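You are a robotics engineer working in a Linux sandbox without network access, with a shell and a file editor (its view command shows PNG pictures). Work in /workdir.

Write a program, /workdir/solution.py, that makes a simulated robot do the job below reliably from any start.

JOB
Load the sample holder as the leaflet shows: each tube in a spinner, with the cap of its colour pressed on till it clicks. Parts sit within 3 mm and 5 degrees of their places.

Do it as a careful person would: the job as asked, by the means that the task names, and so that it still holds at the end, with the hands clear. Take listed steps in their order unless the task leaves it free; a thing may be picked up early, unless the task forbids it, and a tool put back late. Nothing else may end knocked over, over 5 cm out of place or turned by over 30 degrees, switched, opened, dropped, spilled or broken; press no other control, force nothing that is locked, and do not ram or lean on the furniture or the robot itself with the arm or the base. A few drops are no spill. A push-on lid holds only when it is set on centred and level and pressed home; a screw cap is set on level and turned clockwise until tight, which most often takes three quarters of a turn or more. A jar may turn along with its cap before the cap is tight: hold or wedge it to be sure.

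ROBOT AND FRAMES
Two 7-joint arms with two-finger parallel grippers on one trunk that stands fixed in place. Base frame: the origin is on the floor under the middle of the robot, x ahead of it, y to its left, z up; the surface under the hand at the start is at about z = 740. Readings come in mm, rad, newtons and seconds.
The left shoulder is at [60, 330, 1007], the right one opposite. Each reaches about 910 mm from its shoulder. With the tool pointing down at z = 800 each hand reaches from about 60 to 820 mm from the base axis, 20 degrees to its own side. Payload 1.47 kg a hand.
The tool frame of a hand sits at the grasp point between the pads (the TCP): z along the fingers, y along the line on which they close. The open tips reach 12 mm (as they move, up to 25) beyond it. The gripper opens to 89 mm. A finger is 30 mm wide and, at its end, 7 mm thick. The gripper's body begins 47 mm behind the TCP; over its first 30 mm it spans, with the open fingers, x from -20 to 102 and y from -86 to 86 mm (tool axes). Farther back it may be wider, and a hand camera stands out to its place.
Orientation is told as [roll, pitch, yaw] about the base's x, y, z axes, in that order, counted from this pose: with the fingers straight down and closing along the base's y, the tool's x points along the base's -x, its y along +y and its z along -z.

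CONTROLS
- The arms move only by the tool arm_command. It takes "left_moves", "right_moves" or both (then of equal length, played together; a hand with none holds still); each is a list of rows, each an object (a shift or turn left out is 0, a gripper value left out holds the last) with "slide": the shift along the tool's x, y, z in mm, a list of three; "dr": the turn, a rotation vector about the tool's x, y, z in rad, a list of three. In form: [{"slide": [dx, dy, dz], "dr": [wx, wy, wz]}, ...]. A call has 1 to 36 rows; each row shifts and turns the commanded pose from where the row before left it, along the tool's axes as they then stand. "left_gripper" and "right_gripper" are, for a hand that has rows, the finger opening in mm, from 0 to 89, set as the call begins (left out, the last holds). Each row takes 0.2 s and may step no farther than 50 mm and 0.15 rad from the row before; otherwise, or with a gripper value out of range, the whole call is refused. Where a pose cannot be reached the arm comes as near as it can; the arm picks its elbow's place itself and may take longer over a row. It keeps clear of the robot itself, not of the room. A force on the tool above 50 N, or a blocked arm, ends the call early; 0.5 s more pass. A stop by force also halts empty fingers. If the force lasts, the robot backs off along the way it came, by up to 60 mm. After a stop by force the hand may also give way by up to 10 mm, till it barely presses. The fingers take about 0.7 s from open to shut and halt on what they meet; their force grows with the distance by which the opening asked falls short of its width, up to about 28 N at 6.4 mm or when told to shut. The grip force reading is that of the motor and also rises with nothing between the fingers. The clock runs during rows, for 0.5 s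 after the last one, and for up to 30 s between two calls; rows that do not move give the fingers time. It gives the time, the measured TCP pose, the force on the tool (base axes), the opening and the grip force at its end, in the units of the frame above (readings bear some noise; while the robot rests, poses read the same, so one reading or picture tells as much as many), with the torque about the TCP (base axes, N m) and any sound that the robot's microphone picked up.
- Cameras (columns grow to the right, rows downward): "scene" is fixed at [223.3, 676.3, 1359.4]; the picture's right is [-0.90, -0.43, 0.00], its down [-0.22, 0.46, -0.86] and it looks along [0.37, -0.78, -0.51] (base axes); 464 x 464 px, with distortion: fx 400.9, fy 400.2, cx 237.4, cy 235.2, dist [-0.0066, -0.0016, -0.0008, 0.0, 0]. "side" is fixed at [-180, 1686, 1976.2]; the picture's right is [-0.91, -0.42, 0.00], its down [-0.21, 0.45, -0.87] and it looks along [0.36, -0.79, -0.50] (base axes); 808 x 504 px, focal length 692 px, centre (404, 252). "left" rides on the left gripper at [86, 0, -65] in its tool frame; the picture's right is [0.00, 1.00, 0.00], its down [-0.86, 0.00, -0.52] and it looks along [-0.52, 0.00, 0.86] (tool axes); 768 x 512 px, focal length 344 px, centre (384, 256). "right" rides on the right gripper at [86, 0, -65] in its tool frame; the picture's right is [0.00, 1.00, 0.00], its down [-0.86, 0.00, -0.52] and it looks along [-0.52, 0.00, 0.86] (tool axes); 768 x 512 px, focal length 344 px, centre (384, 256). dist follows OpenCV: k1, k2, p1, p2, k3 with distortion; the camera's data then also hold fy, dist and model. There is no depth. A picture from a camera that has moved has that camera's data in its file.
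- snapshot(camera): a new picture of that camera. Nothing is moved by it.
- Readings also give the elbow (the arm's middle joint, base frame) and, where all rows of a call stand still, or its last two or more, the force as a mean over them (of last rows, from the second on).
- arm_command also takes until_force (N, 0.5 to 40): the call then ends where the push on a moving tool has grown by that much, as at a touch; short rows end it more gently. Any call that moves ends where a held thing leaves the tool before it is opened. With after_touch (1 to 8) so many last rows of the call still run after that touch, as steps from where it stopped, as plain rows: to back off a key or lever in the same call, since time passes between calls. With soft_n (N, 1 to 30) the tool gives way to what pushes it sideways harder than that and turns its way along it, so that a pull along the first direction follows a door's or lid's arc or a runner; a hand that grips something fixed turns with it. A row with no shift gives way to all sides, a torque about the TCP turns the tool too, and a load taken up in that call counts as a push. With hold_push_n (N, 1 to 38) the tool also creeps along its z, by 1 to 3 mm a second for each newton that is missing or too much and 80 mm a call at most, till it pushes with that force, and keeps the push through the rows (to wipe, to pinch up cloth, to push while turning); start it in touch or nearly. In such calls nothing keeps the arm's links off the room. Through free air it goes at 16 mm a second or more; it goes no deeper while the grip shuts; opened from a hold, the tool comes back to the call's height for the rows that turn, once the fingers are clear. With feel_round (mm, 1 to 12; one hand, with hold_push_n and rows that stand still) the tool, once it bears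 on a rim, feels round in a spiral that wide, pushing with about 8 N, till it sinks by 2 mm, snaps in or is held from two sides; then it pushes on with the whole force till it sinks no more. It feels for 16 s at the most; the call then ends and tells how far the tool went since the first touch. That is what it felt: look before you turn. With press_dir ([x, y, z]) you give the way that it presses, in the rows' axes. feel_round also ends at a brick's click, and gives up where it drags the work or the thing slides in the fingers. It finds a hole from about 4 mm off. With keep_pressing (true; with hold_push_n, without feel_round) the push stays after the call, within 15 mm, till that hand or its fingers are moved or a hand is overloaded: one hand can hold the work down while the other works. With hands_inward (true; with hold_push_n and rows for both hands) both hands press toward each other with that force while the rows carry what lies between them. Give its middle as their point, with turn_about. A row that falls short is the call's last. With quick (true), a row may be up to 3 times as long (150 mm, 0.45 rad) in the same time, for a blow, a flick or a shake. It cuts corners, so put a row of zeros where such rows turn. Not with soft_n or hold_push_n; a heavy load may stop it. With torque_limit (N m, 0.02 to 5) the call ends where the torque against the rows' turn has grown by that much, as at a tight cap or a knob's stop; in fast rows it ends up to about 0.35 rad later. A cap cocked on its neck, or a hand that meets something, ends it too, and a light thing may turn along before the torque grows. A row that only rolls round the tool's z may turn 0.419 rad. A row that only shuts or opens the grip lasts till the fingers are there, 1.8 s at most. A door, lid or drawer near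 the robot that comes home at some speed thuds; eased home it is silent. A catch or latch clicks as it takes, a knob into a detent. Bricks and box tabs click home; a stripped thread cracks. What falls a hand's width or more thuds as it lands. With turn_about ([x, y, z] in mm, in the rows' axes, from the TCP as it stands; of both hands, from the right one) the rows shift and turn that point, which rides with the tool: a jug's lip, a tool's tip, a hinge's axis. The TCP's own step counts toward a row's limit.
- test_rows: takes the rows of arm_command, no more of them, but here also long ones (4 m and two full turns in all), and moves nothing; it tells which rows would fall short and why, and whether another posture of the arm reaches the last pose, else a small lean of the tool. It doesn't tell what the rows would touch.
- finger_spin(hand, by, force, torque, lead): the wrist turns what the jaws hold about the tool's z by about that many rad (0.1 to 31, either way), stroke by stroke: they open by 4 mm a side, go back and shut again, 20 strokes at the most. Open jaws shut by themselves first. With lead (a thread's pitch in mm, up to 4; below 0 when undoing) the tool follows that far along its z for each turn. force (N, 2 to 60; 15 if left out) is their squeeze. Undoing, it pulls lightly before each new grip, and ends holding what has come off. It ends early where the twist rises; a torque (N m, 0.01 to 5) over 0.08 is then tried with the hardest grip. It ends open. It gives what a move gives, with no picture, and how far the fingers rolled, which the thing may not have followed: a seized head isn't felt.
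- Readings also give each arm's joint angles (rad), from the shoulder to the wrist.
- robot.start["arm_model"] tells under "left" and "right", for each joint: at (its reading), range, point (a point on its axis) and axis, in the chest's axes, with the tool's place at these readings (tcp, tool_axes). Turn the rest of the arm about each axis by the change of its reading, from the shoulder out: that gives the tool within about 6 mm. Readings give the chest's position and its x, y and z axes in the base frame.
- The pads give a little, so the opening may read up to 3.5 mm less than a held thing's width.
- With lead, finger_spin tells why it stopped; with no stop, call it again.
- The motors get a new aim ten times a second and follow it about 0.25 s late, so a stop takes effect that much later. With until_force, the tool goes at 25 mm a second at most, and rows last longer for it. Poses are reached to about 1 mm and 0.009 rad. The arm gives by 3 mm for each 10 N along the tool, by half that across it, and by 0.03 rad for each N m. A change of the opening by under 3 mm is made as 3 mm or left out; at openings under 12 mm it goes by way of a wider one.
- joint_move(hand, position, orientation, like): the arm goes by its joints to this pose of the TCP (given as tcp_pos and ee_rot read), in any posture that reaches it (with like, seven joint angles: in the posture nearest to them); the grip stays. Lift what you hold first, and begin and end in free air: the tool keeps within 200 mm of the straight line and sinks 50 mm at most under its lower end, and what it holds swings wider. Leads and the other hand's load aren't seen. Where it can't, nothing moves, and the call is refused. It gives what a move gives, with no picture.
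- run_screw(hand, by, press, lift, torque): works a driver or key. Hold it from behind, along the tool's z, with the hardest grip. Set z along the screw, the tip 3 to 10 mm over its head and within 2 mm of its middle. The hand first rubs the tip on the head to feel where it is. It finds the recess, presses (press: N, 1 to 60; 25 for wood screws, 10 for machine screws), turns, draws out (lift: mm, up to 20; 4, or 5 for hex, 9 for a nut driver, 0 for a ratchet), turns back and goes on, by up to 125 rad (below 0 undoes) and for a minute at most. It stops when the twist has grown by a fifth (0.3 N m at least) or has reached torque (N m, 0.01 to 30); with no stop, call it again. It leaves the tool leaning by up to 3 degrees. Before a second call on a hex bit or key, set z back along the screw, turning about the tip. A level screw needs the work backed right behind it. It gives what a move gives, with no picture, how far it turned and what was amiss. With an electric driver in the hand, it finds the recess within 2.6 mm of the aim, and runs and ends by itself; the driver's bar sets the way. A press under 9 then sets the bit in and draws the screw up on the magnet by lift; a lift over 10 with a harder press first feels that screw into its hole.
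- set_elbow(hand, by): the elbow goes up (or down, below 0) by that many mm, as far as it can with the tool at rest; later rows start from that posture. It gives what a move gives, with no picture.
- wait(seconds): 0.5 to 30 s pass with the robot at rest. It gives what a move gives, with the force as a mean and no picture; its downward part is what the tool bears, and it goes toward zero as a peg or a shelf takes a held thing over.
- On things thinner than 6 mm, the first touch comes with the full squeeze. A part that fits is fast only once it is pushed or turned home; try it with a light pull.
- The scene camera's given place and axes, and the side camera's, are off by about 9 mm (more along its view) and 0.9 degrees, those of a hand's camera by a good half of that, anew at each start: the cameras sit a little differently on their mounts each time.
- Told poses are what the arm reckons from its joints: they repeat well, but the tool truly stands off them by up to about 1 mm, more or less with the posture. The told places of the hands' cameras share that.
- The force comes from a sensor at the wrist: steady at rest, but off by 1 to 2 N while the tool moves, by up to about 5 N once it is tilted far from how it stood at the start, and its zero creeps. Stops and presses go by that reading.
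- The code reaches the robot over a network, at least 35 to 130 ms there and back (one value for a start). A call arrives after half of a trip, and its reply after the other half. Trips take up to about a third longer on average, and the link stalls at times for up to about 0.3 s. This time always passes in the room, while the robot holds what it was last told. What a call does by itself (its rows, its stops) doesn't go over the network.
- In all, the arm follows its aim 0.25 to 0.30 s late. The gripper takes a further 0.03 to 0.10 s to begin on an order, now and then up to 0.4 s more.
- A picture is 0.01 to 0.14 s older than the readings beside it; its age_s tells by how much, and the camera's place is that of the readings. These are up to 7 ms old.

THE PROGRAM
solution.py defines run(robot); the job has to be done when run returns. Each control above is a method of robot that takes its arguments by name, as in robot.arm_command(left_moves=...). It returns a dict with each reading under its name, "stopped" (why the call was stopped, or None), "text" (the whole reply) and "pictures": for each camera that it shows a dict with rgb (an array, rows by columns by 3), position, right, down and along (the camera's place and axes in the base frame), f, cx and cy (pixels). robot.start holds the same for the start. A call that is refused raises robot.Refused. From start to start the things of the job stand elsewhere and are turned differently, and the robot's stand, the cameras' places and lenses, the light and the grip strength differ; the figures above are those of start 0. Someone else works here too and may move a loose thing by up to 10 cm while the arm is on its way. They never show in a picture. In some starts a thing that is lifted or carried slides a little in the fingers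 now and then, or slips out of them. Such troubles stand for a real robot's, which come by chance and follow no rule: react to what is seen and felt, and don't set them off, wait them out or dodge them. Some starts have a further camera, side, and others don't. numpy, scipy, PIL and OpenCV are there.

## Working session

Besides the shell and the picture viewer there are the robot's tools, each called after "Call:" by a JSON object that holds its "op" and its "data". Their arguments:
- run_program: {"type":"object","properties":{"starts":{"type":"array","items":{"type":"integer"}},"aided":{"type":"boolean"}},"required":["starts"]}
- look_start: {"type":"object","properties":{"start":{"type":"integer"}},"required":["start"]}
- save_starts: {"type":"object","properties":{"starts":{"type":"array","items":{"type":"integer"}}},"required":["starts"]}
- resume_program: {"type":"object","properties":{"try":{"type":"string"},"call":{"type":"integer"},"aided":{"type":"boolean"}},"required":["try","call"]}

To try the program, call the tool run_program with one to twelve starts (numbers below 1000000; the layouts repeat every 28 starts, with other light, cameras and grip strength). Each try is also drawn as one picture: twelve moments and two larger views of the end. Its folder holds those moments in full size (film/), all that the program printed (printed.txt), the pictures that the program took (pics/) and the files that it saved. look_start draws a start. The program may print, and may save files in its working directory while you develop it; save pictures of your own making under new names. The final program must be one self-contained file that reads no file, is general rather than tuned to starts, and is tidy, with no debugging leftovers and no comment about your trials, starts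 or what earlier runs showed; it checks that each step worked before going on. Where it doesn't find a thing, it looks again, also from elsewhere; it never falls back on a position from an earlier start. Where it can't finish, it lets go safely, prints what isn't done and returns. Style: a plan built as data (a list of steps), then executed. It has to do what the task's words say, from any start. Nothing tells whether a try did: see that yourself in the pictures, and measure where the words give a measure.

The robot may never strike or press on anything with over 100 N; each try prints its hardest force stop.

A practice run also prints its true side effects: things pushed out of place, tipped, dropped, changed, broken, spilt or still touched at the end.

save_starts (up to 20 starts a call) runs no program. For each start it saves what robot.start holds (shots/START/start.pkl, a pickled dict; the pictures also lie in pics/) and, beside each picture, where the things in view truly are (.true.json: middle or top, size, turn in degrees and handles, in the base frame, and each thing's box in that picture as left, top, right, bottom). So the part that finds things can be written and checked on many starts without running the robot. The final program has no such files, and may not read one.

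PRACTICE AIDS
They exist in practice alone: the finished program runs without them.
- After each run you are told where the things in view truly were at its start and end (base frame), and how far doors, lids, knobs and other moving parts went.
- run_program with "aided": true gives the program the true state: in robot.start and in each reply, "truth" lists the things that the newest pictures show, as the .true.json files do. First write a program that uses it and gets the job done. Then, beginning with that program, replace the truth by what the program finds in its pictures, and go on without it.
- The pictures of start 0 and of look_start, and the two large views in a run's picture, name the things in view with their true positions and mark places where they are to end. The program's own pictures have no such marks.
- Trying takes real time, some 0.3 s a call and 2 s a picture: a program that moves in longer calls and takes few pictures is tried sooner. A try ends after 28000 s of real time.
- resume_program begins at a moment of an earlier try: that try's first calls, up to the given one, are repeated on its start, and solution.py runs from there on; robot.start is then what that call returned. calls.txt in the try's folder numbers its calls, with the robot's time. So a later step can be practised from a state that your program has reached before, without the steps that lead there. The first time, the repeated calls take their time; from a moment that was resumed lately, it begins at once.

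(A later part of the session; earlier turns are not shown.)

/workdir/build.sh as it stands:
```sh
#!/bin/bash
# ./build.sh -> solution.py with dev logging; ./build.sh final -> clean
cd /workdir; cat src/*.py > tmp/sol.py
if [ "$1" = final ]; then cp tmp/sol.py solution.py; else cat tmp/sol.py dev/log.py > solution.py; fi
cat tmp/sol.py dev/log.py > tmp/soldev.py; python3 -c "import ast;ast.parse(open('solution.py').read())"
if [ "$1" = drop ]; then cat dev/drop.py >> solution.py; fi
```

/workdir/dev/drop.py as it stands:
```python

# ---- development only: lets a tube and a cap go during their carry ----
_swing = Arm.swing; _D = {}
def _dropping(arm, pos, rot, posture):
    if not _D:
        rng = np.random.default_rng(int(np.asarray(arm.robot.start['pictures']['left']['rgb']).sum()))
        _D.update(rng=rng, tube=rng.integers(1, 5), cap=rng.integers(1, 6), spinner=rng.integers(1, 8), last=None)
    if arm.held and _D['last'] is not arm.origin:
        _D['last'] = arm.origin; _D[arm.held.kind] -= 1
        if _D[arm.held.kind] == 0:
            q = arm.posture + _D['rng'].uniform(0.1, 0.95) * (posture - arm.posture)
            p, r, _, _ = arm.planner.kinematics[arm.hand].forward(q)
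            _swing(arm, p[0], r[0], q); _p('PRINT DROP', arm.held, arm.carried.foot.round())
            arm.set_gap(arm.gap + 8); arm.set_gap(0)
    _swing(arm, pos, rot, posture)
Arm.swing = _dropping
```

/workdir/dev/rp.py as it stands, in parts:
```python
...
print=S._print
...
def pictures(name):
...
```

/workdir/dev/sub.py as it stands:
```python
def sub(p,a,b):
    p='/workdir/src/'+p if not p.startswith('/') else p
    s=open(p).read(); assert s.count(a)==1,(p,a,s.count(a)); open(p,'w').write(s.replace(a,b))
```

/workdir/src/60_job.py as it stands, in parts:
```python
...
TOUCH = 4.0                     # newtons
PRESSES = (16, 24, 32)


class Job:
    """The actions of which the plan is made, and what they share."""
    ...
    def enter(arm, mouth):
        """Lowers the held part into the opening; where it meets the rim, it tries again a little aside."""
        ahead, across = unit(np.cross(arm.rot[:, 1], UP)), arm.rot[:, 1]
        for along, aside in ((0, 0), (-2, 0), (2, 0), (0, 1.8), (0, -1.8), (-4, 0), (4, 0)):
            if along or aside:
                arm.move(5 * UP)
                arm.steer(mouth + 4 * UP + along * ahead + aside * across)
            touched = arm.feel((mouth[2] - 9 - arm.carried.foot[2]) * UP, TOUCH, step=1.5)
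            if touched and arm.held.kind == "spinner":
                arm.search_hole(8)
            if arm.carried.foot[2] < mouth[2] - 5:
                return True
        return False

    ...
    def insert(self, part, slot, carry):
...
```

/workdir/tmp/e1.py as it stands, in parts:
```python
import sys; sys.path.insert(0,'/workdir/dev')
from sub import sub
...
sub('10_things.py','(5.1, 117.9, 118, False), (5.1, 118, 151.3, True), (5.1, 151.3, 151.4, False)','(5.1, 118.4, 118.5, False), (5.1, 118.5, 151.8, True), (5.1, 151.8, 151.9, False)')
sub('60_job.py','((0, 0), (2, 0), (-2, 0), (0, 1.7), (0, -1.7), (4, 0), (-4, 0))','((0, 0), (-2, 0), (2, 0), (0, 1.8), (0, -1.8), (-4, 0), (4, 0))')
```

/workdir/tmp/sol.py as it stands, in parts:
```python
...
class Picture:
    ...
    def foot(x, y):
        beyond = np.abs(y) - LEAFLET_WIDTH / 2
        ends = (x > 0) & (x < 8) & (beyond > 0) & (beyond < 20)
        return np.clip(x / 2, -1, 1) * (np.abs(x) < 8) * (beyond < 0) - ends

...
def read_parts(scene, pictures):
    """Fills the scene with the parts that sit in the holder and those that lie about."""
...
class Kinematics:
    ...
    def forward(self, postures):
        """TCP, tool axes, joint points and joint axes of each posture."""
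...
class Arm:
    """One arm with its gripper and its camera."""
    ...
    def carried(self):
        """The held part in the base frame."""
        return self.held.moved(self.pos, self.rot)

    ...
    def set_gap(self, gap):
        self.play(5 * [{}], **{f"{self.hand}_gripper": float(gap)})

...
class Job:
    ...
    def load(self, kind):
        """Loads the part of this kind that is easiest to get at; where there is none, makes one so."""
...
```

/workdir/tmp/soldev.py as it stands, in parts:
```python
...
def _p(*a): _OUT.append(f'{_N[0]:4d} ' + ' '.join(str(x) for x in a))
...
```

```bash
cd /workdir && cat > /tmp/e.py <<'E'
import sys; sys.path.insert(0,'/workdir/dev')
from sub import sub
sub('60_job.py','''        for along, aside in ((0, 0), (-2, 0), (2, 0), (0, 1.8), (0, -1.8), (-4, 0), (4, 0)):
''','''        for along, aside in PROBES:
''')
sub('60_job.py','''PRESSES = (16, 24, 32)
''','''PRESSES = (16, 24, 32)
# Where an opening is felt for: ahead of the aim and across the jaws.
PROBES = ((0, 0), (-2, 0), (2, 0), (-1, 1.8), (-1, -1.8), (-4, 0), (1, 1.8), (1, -1.8), (4, 0), (-3, 1.8), (-3, -1.8))
''')
open('/workdir/dev/drop.py','w').write('''
# ---- development only: lets every tube go once during its carry ----
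_swing = Arm.swing; _D = {}
def _dropping(arm, pos, rot, posture):
    if not _D:
        _D.update(rng=np.random.default_rng(int(np.asarray(arm.robot.start['pictures']['left']['rgb']).sum())))
    if arm.held and arm.held.kind == 'tube' and arm.held.colour not in _D:
        _D[arm.held.colour] = 1
        q = arm.posture + _D['rng'].uniform(0.1, 0.95) * (posture - arm.posture)
        p, r, _, _ = arm.planner.kinematics[arm.hand].forward(q)
        _swing(arm, p[0], r[0], q); _p('PRINT DROP', arm.held, arm.carried.foot.round())
        arm.set_gap(arm.gap + 8); arm.set_gap(0)
    _swing(arm, pos, rot, posture)
Arm.swing = _dropping
''')
E
python3 /tmp/e.py && ./build.sh drop
```

```text
(no output)
```

Call:
{"op": "run_program", "data": {"starts": [56,58,59,61,64,65], "aided": true}}

```text
start 56: the program ran to its end; ended at 1492 s after 812 calls; force stops 0; side effects: none; picture: runs/021_start56/film.png
truly, at the start (base frame, mm): spinner middle [741.0, -19.0, 767.0], turned -36.0 degrees; spinner middle [579.0, 125.0, 767.0], turned 139.0 degrees; spinner middle [512.0, -102.0, 767.0], turned 97.0 degrees; spinner middle [576.0, -90.0, 767.0], turned -39.0 degrees; red sample tube middle [734.0, 240.0, 841.0], turned -102.0 degrees; yellow sample tube middle [632.0, 261.0, 841.0], turned -102.0 degrees; blue sample tube middle [784.0, 229.0, 841.0], turned -102.0 degrees; green sample tube middle [683.0, 250.0, 841.0], turned -102.0 degrees; red cap middle [607.0, -288.0, 747.0], turned 38.0 degrees; yellow cap middle [457.0, -243.0, 747.0], turned 101.0 degrees; blue cap middle [740.0, -121.0, 747.0], turned -135.0 degrees; green cap middle [740.0, -175.0, 747.0], turned -164.0 degrees; spinner board middle [611.0, -194.0, 757.0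], turned -89.0 degrees; tube holder middle [708.0, 245.0, 766.0], turned -102.0 degrees; thumb nut middle [540.0, 510.0, 767.0], turned -90.0 degrees; thumb nut middle [605.0, 510.0, 767.0], turned -90.0 degrees
truly, at the end (base frame, mm): spinner middle [645.0, -38.0, 816.0], turned -25.0 degrees; spinner middle [645.0, 14.0, 816.0], turned 124.0 degrees; spinner middle [645.0, 118.0, 816.0], turned 127.0 degrees; spinner middle [645.0, 66.0, 816.0], turned -28.0 degrees; red sample tube middle [722.0, 431.0, 745.0], turned -81.0 degrees; yellow sample tube middle [751.0, 99.0, 745.0], turned 156.0 degrees; blue sample tube middle [691.0, 131.0, 751.0], turned -177.0 degrees; green sample tube middle [646.0, -38.0, 841.0], turned -175.0 degrees; red cap middle [607.0, -288.0, 747.0], turned 38.0 degrees; yellow cap middle [457.0, -243.0, 747.0], turned 101.0 degrees; blue cap middle [740.0, -121.0, 747.0], turned -135.0 degrees; green cap middle [487.0, 3.0, 747.0], turned 128.0 degrees; thumb nut middle [540.0, 510.0, 767.0], turned -90.0 degrees; thumb nut middle [540.0, 570.0, 767.0], turned -90.0 degrees
192 load tube 1 of 4: the yellow tube slipped out of the fingers
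246 load tube 1 of 4: the green tube slipped out of the fingers
327 load tube 2 of 4: the red tube slipped out of the fingers
380 load tube 2 of 4: the blue tube slipped out of the fingers
450 load tube 2 of 4: the yellow tube is not seen at its place in slot 2
496 load tube 2 of 4: the blue tube is no longer where it was
542 load tube 2 of 4: the blue tube is no longer where it was
588 load tube 2 of 4: the blue tube is no longer where it was
634 load tube 2 of 4: the blue tube is no longer where it was
680 load tube 2 of 4: the blue tube is no longer where it was
726 load tube 2 of 4: the blue tube is no longer where it was
772 load tube 2 of 4: the blue tube is no longer where it was
812 not done: load tube 2 of 4; load tube 3 of 4; load tube 4 of 4; load cap 1 of 4; load cap 2 of 4; load cap 3 of 4; load cap 4 of 4
calls 812 cpu 318

start 58: the program ran to its end; ended at 1142 s after 662 calls; force stops 0; side effects: none; picture: runs/021_start58/film.png
truly, at the start (base frame, mm): spinner middle [582.0, -299.0, 767.0], turned -38.0 degrees; spinner middle [529.0, -97.0, 767.0], turned 81.0 degrees; spinner middle [506.0, 17.0, 767.0], turned 147.0 degrees; spinner middle [564.0, -52.0, 767.0], turned 1.0 degrees; red sample tube middle [642.0, 276.0, 841.0], turned -85.0 degrees; yellow sample tube middle [538.0, 267.0, 841.0], turned -85.0 degrees; blue sample tube middle [693.0, 281.0, 841.0], turned -85.0 degrees; green sample tube middle [590.0, 272.0, 841.0], turned -85.0 degrees; red cap middle [561.0, 81.0, 747.0], turned -106.0 degrees; yellow cap middle [737.0, -29.0, 747.0], turned 144.0 degrees; blue cap middle [497.0, -272.0, 747.0], turned 23.0 degrees; green cap middle [666.0, -249.0, 759.0], turned -80.0 degrees; thumb nut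 middle [540.0, 570.0, 767.0], turned -90.0 degrees; thumb nut middle [540.0, 510.0, 767.0], turned -90.0 degrees; thumb nut middle [605.0, 570.0, 767.0], turned -90.0 degrees; thumb nut middle [605.0, 510.0, 767.0], turned -90.0 degrees
truly, at the end (base frame, mm): spinner middle [645.0, -38.0, 816.0], turned 59.0 degrees; spinner middle [645.0, 66.0, 816.0], turned 111.0 degrees; spinner middle [645.0, 119.0, 816.0], turned -150.0 degrees; spinner middle [645.0, 14.0, 816.0], turned 42.0 degrees; red sample tube middle [645.0, 119.0, 841.0], turned -151.0 degrees; yellow sample tube middle [644.0, 66.0, 841.0], turned 107.0 degrees; blue sample tube middle [644.0, 14.0, 841.0], turned -168.0 degrees; green sample tube middle [645.0, -38.0, 841.0], turned 58.0 degrees; red cap middle [645.0, 119.0, 927.0], turned -62.0 degrees; yellow cap middle [644.0, 66.0, 926.0], turned 144.0 degrees; blue cap middle [645.0, 14.0, 927.0], turned -82.0 degrees; green cap middle [645.0, -38.0, 927.0], turned 10.0 degrees; thumb nut middle [540.0, 510.0, 767.0], turned -90.0 degrees; thumb nut middle [540.0, 570.0, 767.0], turned -90.0 degrees; tube holder middle [616.0, 274.0, 766.0], turned -85.0 degrees
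144 load tube 1 of 4: the yellow tube slipped out of the fingers
197 load tube 1 of 4: the green tube slipped out of the fingers
250 load tube 1 of 4: the red tube slipped out of the fingers
333 load tube 2 of 4: the blue tube slipped out of the fingers
662 done: the holder is loaded
calls 662 cpu 143

start 59: the program ran to its end; ended at 1366 s after 805 calls; force stops 0; side effects: none; picture: runs/021_start59/film.png
truly, at the start (base frame, mm): spinner middle [730.0, 19.0, 767.0], turned -149.0 degrees; spinner middle [722.0, -94.0, 767.0], turned 157.0 degrees; spinner middle [563.0, 40.0, 767.0], turned -38.0 degrees; spinner middle [738.0, -149.0, 767.0], turned 52.0 degrees; red sample tube middle [672.0, 263.0, 841.0], turned -89.0 degrees; yellow sample tube middle [568.0, 261.0, 841.0], turned -89.0 degrees; blue sample tube middle [724.0, 264.0, 841.0], turned -89.0 degrees; green sample tube middle [620.0, 262.0, 841.0], turned -89.0 degrees; red cap middle [585.0, -87.0, 747.0], turned 17.0 degrees; yellow cap middle [487.0, -255.0, 747.0], turned -60.0 degrees; blue cap middle [657.0, -107.0, 747.0], turned 78.0 degrees; green cap middle [764.0, -232.0, 747.0], turned -67.0 degrees; thumb nut middle [540.0, 570.0, 767.0], turned -90.0 degrees; thumb nut middle [540.0, 510.0, 767.0], turned -90.0 degrees; thumb nut middle [605.0, 570.0, 767.0], turned -90.0 degrees; thumb nut middle [605.0, 510.0, 767.0], turned -90.0 degrees
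truly, at the end (base frame, mm): spinner middle [644.0, 14.0, 816.0], turned -148.0 degrees; spinner middle [645.0, 66.0, 816.0], turned 179.0 degrees; spinner middle [645.0, 119.0, 816.0], turned -70.0 degrees; spinner middle [645.0, -37.0, 816.0], turned 60.0 degrees; red sample tube middle [645.0, 119.0, 841.0], turned -104.0 degrees; yellow sample tube middle [645.0, 66.0, 841.0], turned -116.0 degrees; blue sample tube middle [644.0, 14.0, 841.0], turned 128.0 degrees; green sample tube middle [644.0, -38.0, 841.0], turned -132.0 degrees; red cap middle [645.0, 119.0, 926.0], turned 32.0 degrees; yellow cap middle [645.0, 66.0, 926.0], turned -14.0 degrees; blue cap middle [644.0, 14.0, 926.0], turned 64.0 degrees; green cap middle [644.0, -38.0, 926.0], turned 73.0 degrees; thumb nut middle [540.0, 510.0, 767.0], turned -90.0 degrees; thumb nut middle [540.0, 570.0, 767.0], turned -90.0 degrees
44 bring out what the spinners would hem in: the fingers met something on the way to the green cap
234 load tube 1 of 4: the yellow tube slipped out of the fingers
286 load tube 1 of 4: the green tube slipped out of the fingers
339 load tube 1 of 4: the red tube slipped out of the fingers
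416 load tube 2 of 4: the blue tube slipped out of the fingers
535 load tube 4 of 4: no tube that the hands can reach is in view
805 done: the holder is loaded
calls 805 cpu 201

start 61: the program ran to its end; ended at 1550 s after 901 calls; force stops 0; side effects: none; picture: runs/021_start61/film.png
truly, at the start (base frame, mm): spinner middle [457.0, -30.0, 767.0], turned -132.0 degrees; spinner middle [734.0, 157.0, 767.0], turned 124.0 degrees; spinner middle [580.0, 163.0, 767.0], turned -52.0 degrees; spinner middle [473.0, -128.0, 767.0], turned 132.0 degrees; red sample tube middle [776.0, 255.0, 841.0], turned -80.0 degrees; yellow sample tube middle [673.0, 237.0, 841.0], turned -80.0 degrees; blue sample tube middle [827.0, 265.0, 841.0], turned -80.0 degrees; green sample tube middle [724.0, 246.0, 841.0], turned -80.0 degrees; red cap middle [750.0, -109.0, 747.0], turned -143.0 degrees; yellow cap middle [732.0, -216.0, 747.0], turned -8.0 degrees; blue cap middle [567.0, -28.0, 747.0], turned -166.0 degrees; green cap middle [552.0, -181.0, 759.0], turned 64.0 degrees; spinner board middle [615.0, -180.0, 757.0], turned -90.0 degrees
truly, at the end (base frame, mm): spinner middle [645.0, 118.0, 816.0], turned -77.0 degrees; spinner middle [645.0, -38.0, 816.0], turned 134.0 degrees; spinner middle [645.0, 14.0, 816.0], turned -62.0 degrees; spinner middle [644.0, 66.0, 816.0], turned -180.0 degrees; red sample tube middle [645.0, 118.0, 841.0], turned -137.0 degrees; yellow sample tube middle [644.0, 66.0, 841.0], turned 131.0 degrees; blue sample tube middle [646.0, 14.0, 841.0], turned -122.0 degrees; green sample tube middle [645.0, -38.0, 841.0], turned -106.0 degrees; red cap middle [645.0, 118.0, 926.0], turned -143.0 degrees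; yellow cap middle [645.0, 66.0, 927.0], turned 7.0 degrees; blue cap middle [645.0, 14.0, 927.0], turned 180.0 degrees; green cap middle [645.0, -38.0, 927.0], turned 80.0 degrees; thumb nut middle [540.0, 510.0, 767.0], turned -90.0 degrees; thumb nut middle [540.0, 570.0, 767.0], turned -90.0 degrees
147 load tube 1 of 4: the yellow tube slipped out of the fingers
200 load tube 1 of 4: the green tube slipped out of the fingers
281 load tube 2 of 4: the red tube slipped out of the fingers
330 load tube 2 of 4: the fingers shut to 15 mm, not on the blue tube
385 load tube 2 of 4: the blue tube slipped out of the fingers
480 load tube 3 of 4: the yellow tube slipped out of the fingers
548 load tube 4 of 4: no tube that the hands can reach is in view
592 load tube 4 of 4: the red tube is no longer where it was
631 load tube 4 of 4: no tube that the hands can reach is in view
669 load tube 4 of 4: no tube that the hands can reach is in view
901 done: the holder is loaded
calls 901 cpu 253

start 64: the program ran to its end; ended at 1344 s after 789 calls; force stops 0; side effects: none; picture: runs/021_start64/film.png
truly, at the start (base frame, mm): spinner middle [524.0, -41.0, 767.0], turned 140.0 degrees; spinner middle [731.0, 56.0, 767.0], turned 23.0 degrees; spinner middle [595.0, -293.0, 767.0], turned -154.0 degrees; spinner middle [709.0, -308.0, 767.0], turned -100.0 degrees; red sample tube middle [768.0, 237.0, 841.0], turned -104.0 degrees; yellow sample tube middle [667.0, 263.0, 841.0], turned -104.0 degrees; blue sample tube middle [818.0, 224.0, 841.0], turned -104.0 degrees; green sample tube middle [717.0, 250.0, 841.0], turned -104.0 degrees; red cap middle [516.0, 56.0, 747.0], turned 8.0 degrees; yellow cap middle [553.0, -264.0, 759.0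], turned 127.0 degrees; blue cap middle [591.0, 48.0, 747.0], turned -70.0 degrees; green cap middle [556.0, 1.0, 747.0], turned 46.0 degrees; thumb nut middle [540.0, 570.0, 767.0], turned -90.0 degrees; thumb nut middle [540.0, 510.0, 767.0], turned -90.0 degrees; spinner board middle [651.0, -225.0, 757.0], turned -99.0 degrees; thumb nut middle [605.0, 570.0, 767.0], turned -90.0 degrees
truly, at the end (base frame, mm): spinner middle [645.0, 119.0, 816.0], turned -149.0 degrees; spinner middle [645.0, -38.0, 816.0], turned 4.0 degrees; spinner middle [645.0, 67.0, 816.0], turned 120.0 degrees; spinner middle [645.0, 14.0, 816.0], turned -70.0 degrees; red sample tube middle [645.0, 119.0, 841.0], turned -119.0 degrees; yellow sample tube middle [645.0, 67.0, 841.0], turned -120.0 degrees; blue sample tube middle [878.0, 153.0, 748.0], turned -98.0 degrees; green sample tube middle [645.0, -37.0, 841.0], turned -132.0 degrees; red cap middle [516.0, 56.0, 747.0], turned 8.0 degrees; yellow cap middle [553.0, -264.0, 759.0], turned 127.0 degrees; blue cap middle [591.0, 48.0, 747.0], turned -70.0 degrees; green cap middle [556.0, 1.0, 747.0], turned 46.0 degrees; thumb nut middle [540.0, 510.0, 767.0], turned -90.0 degrees; thumb nut middle [540.0, 570.0, 767.0], turned -90.0 degrees
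149 load tube 1 of 4: the yellow tube slipped out of the fingers
230 load tube 2 of 4: the green tube slipped out of the fingers
325 load tube 3 of 4: the red tube slipped out of the fingers
407 load tube 4 of 4: the blue tube slipped out of the fingers
447 load tube 4 of 4: no tube that the hands can reach is in view
485 load tube 4 of 4: no tube that the hands can reach is in view
523 load tube 4 of 4: no tube that the hands can reach is in view
561 load tube 4 of 4: no tube that the hands can reach is in view
599 load tube 4 of 4: no tube that the hands can reach is in view
637 load tube 4 of 4: no tube that the hands can reach is in view
675 load tube 4 of 4: no tube that the hands can reach is in view
713 load tube 4 of 4: no tube that the hands can reach is in view
751 load tube 4 of 4: no tube that the hands can reach is in view
789 not done: load tube 4 of 4; load cap 1 of 4; load cap 2 of 4; load cap 3 of 4; load cap 4 of 4
calls 789 cpu 247

start 65: the program ran to its end; ended at 1387 s after 819 calls; force stops 0; side effects: none; picture: runs/021_start65/film.png
truly, at the start (base frame, mm): spinner middle [505.0, 20.0, 767.0], turned -94.0 degrees; spinner middle [749.0, -387.0, 767.0], turned 50.0 degrees; spinner middle [477.0, -370.0, 767.0], turned -126.0 degrees; spinner middle [495.0, -26.0, 767.0], turned -117.0 degrees; red sample tube middle [705.0, 158.0, 841.0], turned -87.0 degrees; yellow sample tube middle [601.0, 153.0, 841.0], turned -87.0 degrees; blue sample tube middle [757.0, 160.0, 841.0], turned -87.0 degrees; green sample tube middle [653.0, 156.0, 841.0], turned -87.0 degrees; red cap middle [547.0, -65.0, 747.0], turned -107.0 degrees; yellow cap middle [592.0, -145.0, 747.0], turned -156.0 degrees; blue cap middle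 [720.0, -64.0, 747.0], turned -14.0 degrees; green cap middle [545.0, -382.0, 747.0], turned 153.0 degrees; red gasket middle [550.0, 840.0, 769.0], turned -90.0 degrees; spinner board middle [532.0, -229.0, 757.0], turned -115.0 degrees; thumb nut middle [540.0, 470.0, 767.0], turned -90.0 degrees; thumb nut middle [605.0, 470.0, 767.0], turned -90.0 degrees
truly, at the end (base frame, mm): spinner middle [645.0, -86.0, 816.0], turned -49.0 degrees; spinner middle [645.0, -138.0, 816.0], turned 90.0 degrees; spinner middle [645.0, 18.0, 816.0], turned 179.0 degrees; spinner middle [645.0, -33.0, 816.0], turned -60.0 degrees; red sample tube middle [645.0, 18.0, 841.0], turned -96.0 degrees; yellow sample tube middle [645.0, -33.0, 841.0], turned -99.0 degrees; blue sample tube middle [645.0, -86.0, 841.0], turned -109.0 degrees; green sample tube middle [644.0, -138.0, 841.0], turned -30.0 degrees; red cap middle [645.0, 18.0, 926.0], turned -138.0 degrees; yellow cap middle [645.0, -34.0, 927.0], turned -178.0 degrees; blue cap middle [645.0, -86.0, 926.0], turned 72.0 degrees; green cap middle [645.0, -138.0, 927.0], turned 167.0 degrees; thumb nut middle [540.0, 410.0, 767.0], turned -90.0 degrees; thumb nut middle [540.0, 470.0, 767.0], turned -90.0 degrees; spinner board middle [532.0, -229.0, 757.0], turned -115.0 degrees; thumb nut middle [605.0, 410.0, 767.0], turned -90.0 degrees
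185 load tube 1 of 4: the yellow tube slipped out of the fingers
238 load tube 1 of 4: the green tube slipped out of the fingers
290 load tube 1 of 4: the red tube slipped out of the fingers
369 load tube 2 of 4: the blue tube slipped out of the fingers
493 load tube 4 of 4: the red tube is no longer where it was
533 load tube 4 of 4: no tube that the hands can reach is in view
591 load tube 4 of 4: the red tube is not seen as it was set down
819 done: the holder is loaded
calls 819 cpu 196
```

```bash
cd /workdir && sed -n '/^ 3[7-9][0-9] /,/^ 542 /p' runs/021_start56/log.txt | cut -c1-200 | head -40; echo; sed -n '1,/^ 1[0-9][0-9] /p' runs/021_start59/log.txt | cut -c1-170; echo;  sed -n '/^ 32[0-9] /,/^ 385 /p' runs/021_start61/log.txt | cut -c1-170
```

```text
 372   settle [-0.35 -0.17  0.01] m0.95 err [-0.  -0.2  0.1] tt 0
 374   feel 59 4.0N False pos [780.3 226.6 936. ] F [-1.1 -0.4 -0.5] gap 18.0
 376   grip [ 0.37 -0.8   0.01] t0.2 m0.92 err [-0.7 -0.   0.1] tt 0
 378 PRINT DROP blue tube [769. 229. 835.]
 379    ! arm_command thud None
 380 PRINT load tube 2 of 4: the blue tube slipped out of the fingers
 419 SURVEY loaded s0:0.5 s1:0.6 s2:0.7 s3:1.0 t3:1.0 loose ['yt518,117t90', 'bt692,132t98', 'rc607,-290', 'yc456,-245', 'bc740,-122', 'gc487,2']
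 419 TAKE yellow tube [518. 117. 746.] t90 l 5.0 w10 y-102 p45 -> y-102 p-45
 425   settle [ 0.72 -0.55  0.05] m0.85 err [ 0.8 -0.7  0.6] tt 90
 427   feel 60 4.0N False pos [502.1  34.7 770.6] F [-0.9  0.2 -0.3] gap 18.4
 429   grip [ 0.66 -0.06  0.02] t90.2 m0.87 err [ 0.5 -0.7  0.7] tt 90
 434   held [ 1.18  4.13 -1.02] dt4.0 t4.0 m0.90 err [ 1.8  6.8 -0.1] tt 2
 434   aim 1 [0. 0. 0.]
 440   feel 12 4.0N False foot z 82.6 F [-1.9 -0.7  0.1] gap 9.6
 441   feel 78 5.0N True foot z 57.7 F [-1.4 -0.6  0.7] gap 9.6
 442   search foot z 55.6 F [-1.9  0.8  8.7] gap 9.6
 450   seated None
 450 PRINT load tube 2 of 4: the yellow tube is not seen at its place in slot 2
 490 SURVEY loaded s0:0.6 s1:0.5 s2:0.5 s3:0.6 t3:0.4 loose ['yt750,99t90', 'bt692,133t95', 'rc607,-289', 'yc456,-244', 'bc740,-122', 'gc487,3']
 490 STAGE to [430.  90. 753.] t95
 490 TAKE blue tube [692. 133. 746.] t95 l 11.0 w10 y-89 p-25 -> y76 p-25
 496   settle [-0.67 -9.68  0.07] m0.63 err [ 0.2 -8.1 -4.4] tt 94
 496 PRINT load tube 2 of 4: the blue tube is no longer where it was
 536 SURVEY loaded s0:0.6 s1:0.6 s2:0.6 s3:0.6 t3:0.9 loose ['yt750,99t90', 'bt692,132t95', 'rc607,-290', 'yc456,-245', 'bc740,-122', 'gc487,2']
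 536 STAGE to [430.  90. 752.] t95
 536 TAKE blue tube [692. 132. 746.] t95 l 11.1 w10 y-89 p-25 -> y76 p-25
 542   settle [ -0.73 -10.24   0.07] m0.62 err [ 0.2 -8.9 -4.7] tt 94

  37 SURVEY loaded  loose ['rt672,263', 'yt568,261', 'bt723,264', 'gt620,262', 'ts563,40', 'ts730,19', 'ts722,-94', 'ts738,-149', 'rc585,-87', 'yc487,-255', 'bc657,-107',
  37 STAGE to [445. -75. 748.] t90
  37 TAKE green cap [ 764. -232.  748.] t90 r 10.2 w15 y-159 p15 -> y111 p15
  42   settle [ 0.   -0.26 -0.01] m0.98 err [0.2 0.2 1.1] tt 90
  44   feel 60 4.0N True pos [ 769.9 -229.3  775.2] F [-0.3 -0.1  0.6] gap 22.8
  44 PRINT bring out what the spinners would hem in: the fingers met something on the way to the green cap
  85 SURVEY loaded  loose ['rt672,262', 'yt568,261', 'bt723,263', 'gt620,261', 'ts563,40', 'ts730,19', 'ts722,-94', 'ts738,-149', 'rc585,-87', 'yc488,-255', 'bc658,-107',
  85 STAGE to [445. -75. 748.] t90
  85 TAKE green cap [ 764. -232.  748.] t90 r 10.2 w15 y21 p-15 -> y-69 p-15
  91   settle [ 0.38 -1.13 -0.02] m0.91 err [ 0.4 -0.8  1.3] tt 90
  93   feel 60 4.0N False pos [ 770.3 -229.6  771.2] F [-0.5 -0.2  1.1] gap 22.4
  95   grip [ 0.44 -0.25 -0.  ] t89.9 m0.64 err [ 0.9 -0.1  0.3] tt 91
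 100   feel 44 4.0N False foot z -156.2 F [-0.1 -0.3 -0.5] gap 14.8

 321 SURVEY loaded s0:0.3 s1:0.6 s2:0.5 s3:0.4 t3:0.5 loose ['yt551,248t90', 'bt828,265', 'rc750,-108', 'yc732,-216', 'bc567,-28', 'gc552,-181']
 321 TAKE blue tube [828. 265. 841.] t1 l 1.0 w10 y-30 p-35 -> y-75 p-36
 327   settle [0.69 0.82 0.02] m0.80 err [-0.4  1.   0.1] tt 2
 329   feel 59 4.0N False pos [825.2 268.3 937.6] F [-0.3  0.4  0.6] gap 17.6
 330 PRINT load tube 2 of 4: the fingers shut to 15 mm, not on the blue tube
 372 SURVEY loaded s0:0.4 s1:0.7 s2:0.6 s3:0.4 t3:0.6 loose ['yt551,248t90', 'bt828,269', 'rc750,-108', 'yc732,-216', 'bc567,-28', 'gc552,-181']
 372 TAKE blue tube [828. 269. 841.] t0 l 1.0 w10 y30 p-35 -> y30 p-35
 377   settle [ 0.39 -0.53  0.  ] m0.65 err [ 0.3  0.5 -0.2] tt 0
 379   feel 60 4.0N False pos [824.  266.9 935.7] F [-0.6  0.4  0.2] gap 18.1
 381   grip [-2.27  1.12  0.05] t0.2 m0.44 err [-3.   1.6 -0.2] tt 2
 383 PRINT DROP blue tube [849. 268. 865.]
 384    ! arm_command thud None
 385 PRINT load tube 2 of 4: the blue tube slipped out of the fingers
```

```bash
cd /workdir && sed -n '/^ 42[0-9] /,/^ 760 /p' runs/021_start61/log.txt | cut -c1-190 | grep -v "feel .* False" | head -50; echo; grep SURVEY runs/021_start64/log.txt | tail -3 | cut -c1-200; grep -E "SURVEY|PRINT|TAKE|STAGE" runs/021_start65/log.txt | sed -n '/^ 4[0-9][0-9] /,/^ 7/p' | cut -c1-200
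```

```text
 424 SURVEY loaded s0:0.6 s1:0.9 s2:0.6 s3:0.5 t3:0.6 loose ['rt786,263t90', 'yt551,248t90', 'bt872,289', 'rc750,-108', 'yc732,-215', 'bc567,-28', 'gc552,-181']
 424 TAKE blue tube [872. 289. 841.] t0 l 1.5 w10 y-30 p-45 -> y-90 p-45
 431   settle [0.74 0.09 0.01] m0.87 err [-0.7  0.8  0.2] tt 0
 435   grip [-0.65  0.78 -0.12] t0.2 m0.82 err [-1.3  1.6  0.1] tt 0
 439   held [-0.02  0.07 -0.17] dt0.1 t0.3 m0.76 err [1.2 1.6 0.6] tt 0
 439   aim 2 [0. 0. 0.]
 446   feel 9 4.0N True foot z 0.2 F [-0.5  0.3  1.2] gap 9.9
 454   seated [ 0.35  0.22 -0.6 ] t0.4 err [-0.   0.6 -0.6] tt 0
 454 STAGE to [445.  75. 746.] t90
 454 TAKE yellow tube [551. 248. 746.] t90 l 6.6 w10 y175 p0 -> y70 p0
 459   settle [ 0.28 -0.1   0.02] m0.72 err [ 0.4 -0.2  0.9] tt 90
 463   grip [-0.34 -0.41  0.01] t90.5 m0.49 err [ 0.1 -0.6  0.9] tt 90
 468   feel 15 4.0N True foot z -5.6 F [-0.4  0.4  1. ] gap 9.7
 471   settle [-0.27  0.02  0.01] m0.75 err [-0.8  0.3  0. ] tt 90
 471 TAKE yellow tube [445.  75. 745.] t90 l 4.9 w10 y70 p45 -> y25 p-45
 475   settle [0.44 0.88 0.04] m0.83 err [-0.3  1.2  0. ] tt 90
 479   grip [-0.27 -0.07 -0.04] t90.0 m0.90 err [0.4 1.1 0. ] tt 90
 480    ! arm_command None stopped in row 3 (left hand): the held thing left the tool; the commanded pose is now the measured one
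 480 PRINT load tube 3 of 4: the yellow tube slipped out of the fingers
 519 SURVEY loaded s0:0.3 s1:0.6 s2:0.8 t2:0.2 s3:0.5 t3:0.5 loose ['yt445,77t90', 'rc750,-108', 'yc732,-216', 'bc567,-28', 'gc552,-181']
 519 TAKE yellow tube [445.  77. 746.] t90 l 8.0 w10 y70 p55 -> y25 p-35
 524   settle [0.82 1.64 0.01] m0.88 err [0.2 1.4 0.7] tt 90
 528   grip [-0.18  0.16 -0.04] t89.8 m0.91 err [-0.   1.6  0.6] tt 90
 533   held [-0.01  0.44 -2.2 ] dt0.4 t0.1 m0.90 err [-0.8 -0.2  0.2] tt 0
 533   aim 1 [-0.43 -0.52  0.01]
 540   feel 10 4.0N True foot z -1.3 F [-0.4  0.9  1.4] gap 9.7
 548   seated [ 0.1   0.18 -0.93] t0.7 err [-0.4  0.6 -0.9] tt 0
 548 PRINT load tube 4 of 4: no tube that the hands can reach is in view
 587 SURVEY loaded s0:0.1 s1:1.0 t1:0.3 s2:0.8 t2:0.6 s3:0.3 t3:0.7 loose ['rt791,266t79', 'rc750,-109', 'yc732,-216', 'bc567,-28', 'gc552,-181']
 587 STAGE to [445.  75. 761.] t79
 587 TAKE red tube [791. 266. 746.] t79 l 8.1 w10 y119 p15 -> y74 p15
 592   settle [-4.69 -2.13  0.  ] m0.80 err [ -1.1   2.7 -11. ] tt 90
 592 PRINT load tube 4 of 4: the red tube is no longer where it was
 631 SURVEY loaded s0:0.5 s1:0.9 t1:0.8 s2:0.7 t2:0.3 s3:0.5 t3:0.6 loose ['rc750,-108', 'yc732,-216', 'bc567,-28', 'gc552,-181']
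 631 PRINT load tube 4 of 4: no tube that the hands can reach is in view
 669 SURVEY loaded s0:0.3 s1:0.9 t1:0.4 s2:0.8 t2:0.2 s3:0.6 t3:0.5 loose ['rc750,-108', 'yc732,-216', 'bc567,-28', 'gc552,-181']
 669 PRINT load tube 4 of 4: no tube that the hands can reach is in view
 707 SURVEY loaded s0:0.2 s1:0.9 t1:0.7 s2:0.5 t2:0.3 s3:0.4 t3:0.5 loose ['rt790,266t80', 'rc750,-108', 'yc732,-216', 'bc567,-28', 'gc552,-181']
 707 STAGE to [445.  75. 761.] t80
 707 TAKE red tube [790. 266. 746.] t80 l 8.2 w10 y118 p15 -> y73 p15
 712   settle [-4.21 -1.94  0.01] m0.80 err [ -1.1   3.  -11. ] tt 90
 716   grip [-0.49  0.17  0.  ] t80.0 m0.55 err [ -1.6   3.1 -11. ] tt 90
 724   settle [-0.92 -0.67  0.  ] m0.79 err [-0.5  1.5  0. ] tt 90
 724 TAKE red tube [445.  74. 745.] t90 l 10.6 w10 y73 p45 -> y28 p-45
 728   settle [0.3  0.54 0.05] m0.82 err [-0.2  2.   0.1] tt 90
 732   grip [-0.35 -0.24 -0.1 ] t90.1 m0.78 err [ 0.4  0.8 -0. ] tt 90
 737   held [ 0.53  0.58 -3.43] dt0.1 t0.3 m0.84 err [-0.3  0.1 -1.2] tt 0
 737   aim 0 [-0.6  -0.49 -0.  ]
 752   seated [-0.2  -0.11 -0.25] t0.1 err [-0.8  0.3 -0.2] tt 0
 752 TAKE green cap [ 552. -181.  759.] t0 l 1.8 w15 y-75 p-15 -> y-60 p-15

 713 SURVEY loaded s0:1.1 t0:1.2 s1:1.2 t1:1.4 s2:1.6 s3:1.2 t3:1.3 loose ['rc516,55', 'yc554,-264', 'bc591,48', 'gc556,1']
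 751 SURVEY loaded s0:1.0 t0:1.2 s1:1.1 t1:1.0 s2:1.4 s3:1.1 t3:1.3 loose ['rc516,56', 'yc554,-264', 'bc591,48', 'gc556,1']
 789 SURVEY loaded s0:1.4 t0:1.2 s1:1.3 t1:1.5 s2:1.9 s3:1.5 t3:1.6 loose ['rc517,55', 'yc554,-264', 'bc836,157t90', 'gc557,1']
 408 SURVEY loaded s0:1.4 s1:1.5 t1:1.6 s2:1.6 s3:1.8 loose ['rt811,130t87', 'bt875,149t91', 'gt572,67t92', 'rc548,-65', 'yc404,-16', 'bc721,-63', 'gc547,-381']
 408 TAKE green tube [572.  67. 749.] t92 l 5.3 w10 y-133 p55 -> y-73 p-37
 436 STAGE to [445.  75. 746.] t91
 436 TAKE blue tube [875. 149. 746.] t91 l 11.2 w10 y175 p25 -> y-95 p25
 454 TAKE blue tube [441.  74. 745.] t90 l 5.1 w10 y86 p45 -> y26 p-45
 486 STAGE to [445.  75. 750.] t87
 486 TAKE red tube [811. 130. 746.] t87 l 15.3 w10 y154 p25 -> y-86 p25
 493 PRINT load tube 4 of 4: the red tube is no longer where it was
 533 SURVEY loaded s0:1.4 s1:1.6 t1:1.1 s2:0.9 t2:1.2 s3:1.2 t3:1.5 loose ['rc548,-65', 'yc404,-16', 'bc721,-63', 'gc547,-382']
 533 PRINT load tube 4 of 4: no tube that the hands can reach is in view
 571 SURVEY loaded s0:1.6 s1:1.7 t1:1.6 s2:1.2 t2:1.6 s3:1.6 t3:1.6 loose ['rt798,130t84', 'rc548,-65', 'yc404,-16', 'bc721,-63', 'gc547,-382']
 571 STAGE to [445.  75. 754.] t84
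 571 TAKE red tube [798. 130. 757.] t84 l 10.5 w10 y159 p15 -> y-81 p15
 591 PRINT load tube 4 of 4: the red tube is not seen as it was set down
 631 SURVEY loaded s0:1.3 s1:1.6 t1:1.7 s2:1.4 t2:1.6 s3:1.4 t3:1.6 loose ['rt443,87t90', 'rc548,-65', 'yc404,-16', 'bc721,-63', 'gc547,-382']
 631 TAKE red tube [443.  87. 746.] t90 l 5.5 w10 y99 p55 -> y9 p-35
 661 TAKE yellow cap [404. -16. 748.] t1 r 0.9 w15 y-135 p-15 -> y-30 p-14
 689 TAKE green cap [ 547. -382.  748.] t1 r 0.7 w15 y75 p0 -> y90 p-0
 716 TAKE red cap [548. -65. 748.] t1 l 0.7 w15 y60 p-15 -> y30 p-16
```

```bash
cd /workdir && ./build.sh && cd dev && cat > v7.py <<'E'
"collect surveys with tubes out of rack/holder -> tmp/tubes/*.pkl"
from rp import *
import os,re
os.makedirs('/workdir/tmp/tubes',exist_ok=True)
for name in sys.argv[1:]:
    P,sc=pictures(name); seen={}
    for l in open(f'/workdir/runs/{name}/log.txt'):
        w=l.split()
        if w[1]!='SURVEY': continue
        last=[p for i,p in P.items() if i<=int(w[0])][-16:]
        T={t['name']:t for p in last for t in p.truth or [] if t['name'].endswith('sample tube')}
        odd={k:t for k,t in T.items() if t['tilt']>10}
        key=tuple(sorted((k,tuple(np.round(np.array(t['centre'])/6))) for k,t in odd.items()))
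        if not odd or seen.get(key,0)>=2: continue
        seen[key]=seen.get(key,0)+1
        pics=[]
        for p in last:
            q=pickle.loads(pickle.dumps(p)); q.layers={}; q.truth=None; q.rgb=cv2.imencode('.png',p.rgb)[1]; pics.append(q)
        pickle.dump((sc,pics,T),open(f'/workdir/tmp/tubes/{name}_{w[0]}.pkl','wb'))
        print(name,w[0],[(k[0],t['centre'],t['tilt']) for k,t in odd.items()],flush=True)
E
(timeout 570 python3 v7.py 020_start{57,58,60,62,77} 021_start56 > /tmp/m1.txt 2>&1 & timeout 570 python3 v7.py 021_start{58,59,61,64,65} > /tmp/m2.txt 2>&1; wait); cat /tmp/m1.txt /tmp/m2.txt | sed 's/\.0//g'
```

```text
020_start58 255 [('y', [540, 154, 745], 90)]
020_start58 374 [('y', [540, 154, 745], 90)]
020_start62 214 [('g', [491, 121, 752], 94)]
020_start77 495 [('g', [551, 17, 752], 94)]
021_start56 232 [('y', [518, 117, 745], 90)]
021_start56 286 [('y', [518, 117, 745], 90)]
021_start56 367 [('r', [722, 431, 745], 90), ('y', [518, 117, 745], 90)]
021_start56 419 [('r', [722, 431, 745], 90), ('y', [518, 117, 745], 90), ('b', [691, 131, 751], 94)]
021_start56 490 [('r', [722, 431, 745], 90), ('y', [751, 99, 745], 90), ('b', [691, 131, 751], 94)]
021_start56 536 [('r', [722, 431, 745], 90), ('y', [751, 99, 745], 90), ('b', [691, 131, 751], 94)]
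021_start58 184 [('y', [541, 48, 751], 94)]
021_start58 236 [('y', [541, 48, 751], 94), ('g', [622, 204, 753], 84)]
021_start58 290 [('y', [541, 48, 751], 94), ('g', [622, 204, 753], 84)]
021_start59 273 [('y', [520, 140, 745], 90)]
021_start59 325 [('y', [520, 140, 745], 90), ('g', [714, 292, 757], 90)]
021_start59 379 [('y', [520, 140, 745], 90), ('g', [714, 292, 757], 90)]
021_start59 455 [('y', [531, 114, 745], 90), ('b', [631, 172, 745], 90), ('g', [714, 293, 757], 90)]
021_start59 574 [('g', [714, 293, 757], 90)]
021_start61 186 [('y', [551, 248, 745], 90)]
021_start61 240 [('y', [551, 248, 745], 90)]
021_start61 321 [('r', [802, 262, 869], 19), ('y', [551, 248, 745], 90)]
021_start61 372 [('r', [801, 264, 869], 17), ('y', [551, 248, 745], 90)]
021_start61 424 [('r', [787, 261, 757], 90), ('y', [551, 248, 745], 90)]
021_start61 519 [('r', [787, 261, 757], 90), ('y', [446, 77, 745], 90)]
021_start61 587 [('r', [787, 261, 757], 90)]
021_start61 631 [('r', [787, 261, 757], 90)]
021_start64 447 [('b', [878, 153, 748], 90)]
021_start64 485 [('b', [878, 153, 748], 90)]
021_start65 277 [('g', [571, 67, 752], 94)]
021_start65 329 [('r', [809, 125, 754], 96), ('g', [571, 66, 752], 94)]
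021_start65 408 [('r', [809, 125, 754], 96), ('b', [876, 147, 745], 90), ('g', [571, 66, 752], 94)]
021_start65 533 [('r', [809, 125, 754], 96)]
021_start65 571 [('r', [809, 125, 754], 96)]
021_start65 631 [('r', [443, 88, 745], 90)]
```

```bash
cd /workdir/dev && cat > v8.py <<'E'
from rp import *
import time,os
from multiprocessing import Pool
def one(f):
    sc,P,T=pickle.load(open(f,'rb'))
    for p in P: p.rgb=cv2.imdecode(p.rgb,1)
    t0=time.time(); read_parts(sc,P); o=[]
    for k,t in T.items():
        col=k.split()[0]
        got=[p for p in sc.loose+list(sc.loaded.values()) if p.kind=='tube' and p.colour==col]
        if not got: o.append(f'{col[0]} MISSING({t["centre"][0]:.0f},{t["centre"][1]:.0f})'); continue
        e=got[0].middle-t['centre']; dt=got[0].tilt-t['tilt']
        if np.abs(e).max()>2.6 or abs(dt)>2.5: o.append(f'{col[0]} {e.round()} dt{dt:.0f}')
    return os.path.basename(f)[:-4],round(time.time()-t0),o
with Pool(2) as p:
    R=p.map(one,sorted(glob.glob('/workdir/tmp/tubes/*.pkl')))
print('mean s',np.mean([r[1] for r in R]))
for r in R:
    if r[2]: print(r[0],*r[2])
E
timeout 570 python3 v8.py
```

```text
mean s 17.558823529411764
020_start62_214 g [-0.  1. -3.] dt-1
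020_start77_495 g [-0. -0. -4.] dt-2
021_start56_367 r MISSING(722,431)
021_start56_419 r MISSING(722,431) b [ 1.  1. -5.] dt4
021_start56_490 r MISSING(722,431) b [ 1.  2. -5.] dt1
021_start56_536 r MISSING(722,431) b [ 1.  1. -5.] dt1
021_start59_325 g MISSING(714,292)
021_start59_379 g MISSING(714,292)
021_start59_455 g MISSING(714,293)
021_start59_574 g MISSING(714,293)
021_start61_321 r MISSING(802,262)
021_start61_372 r MISSING(801,264)
021_start61_424 r [-2.  5.  0.] dt-1 b MISSING(873,288)
021_start61_519 r MISSING(787,261)
021_start61_587 r MISSING(787,261)
021_start61_631 r MISSING(787,261)
021_start64_447 b MISSING(878,153)
021_start64_485 b MISSING(878,153)
021_start65_277 y MISSING(567,110) g [ 1. -0. -3.] dt-2
021_start65_329 r [-13.   5.   3.] dt-12 g [ 1.  1. -4.] dt-3
021_start65_408 r [ 2.  5. -8.] dt-9 g [ 1.  1. -3.] dt-2
021_start65_533 r MISSING(809,125)
021_start65_571 r [-11.   5.   3.] dt-12
```

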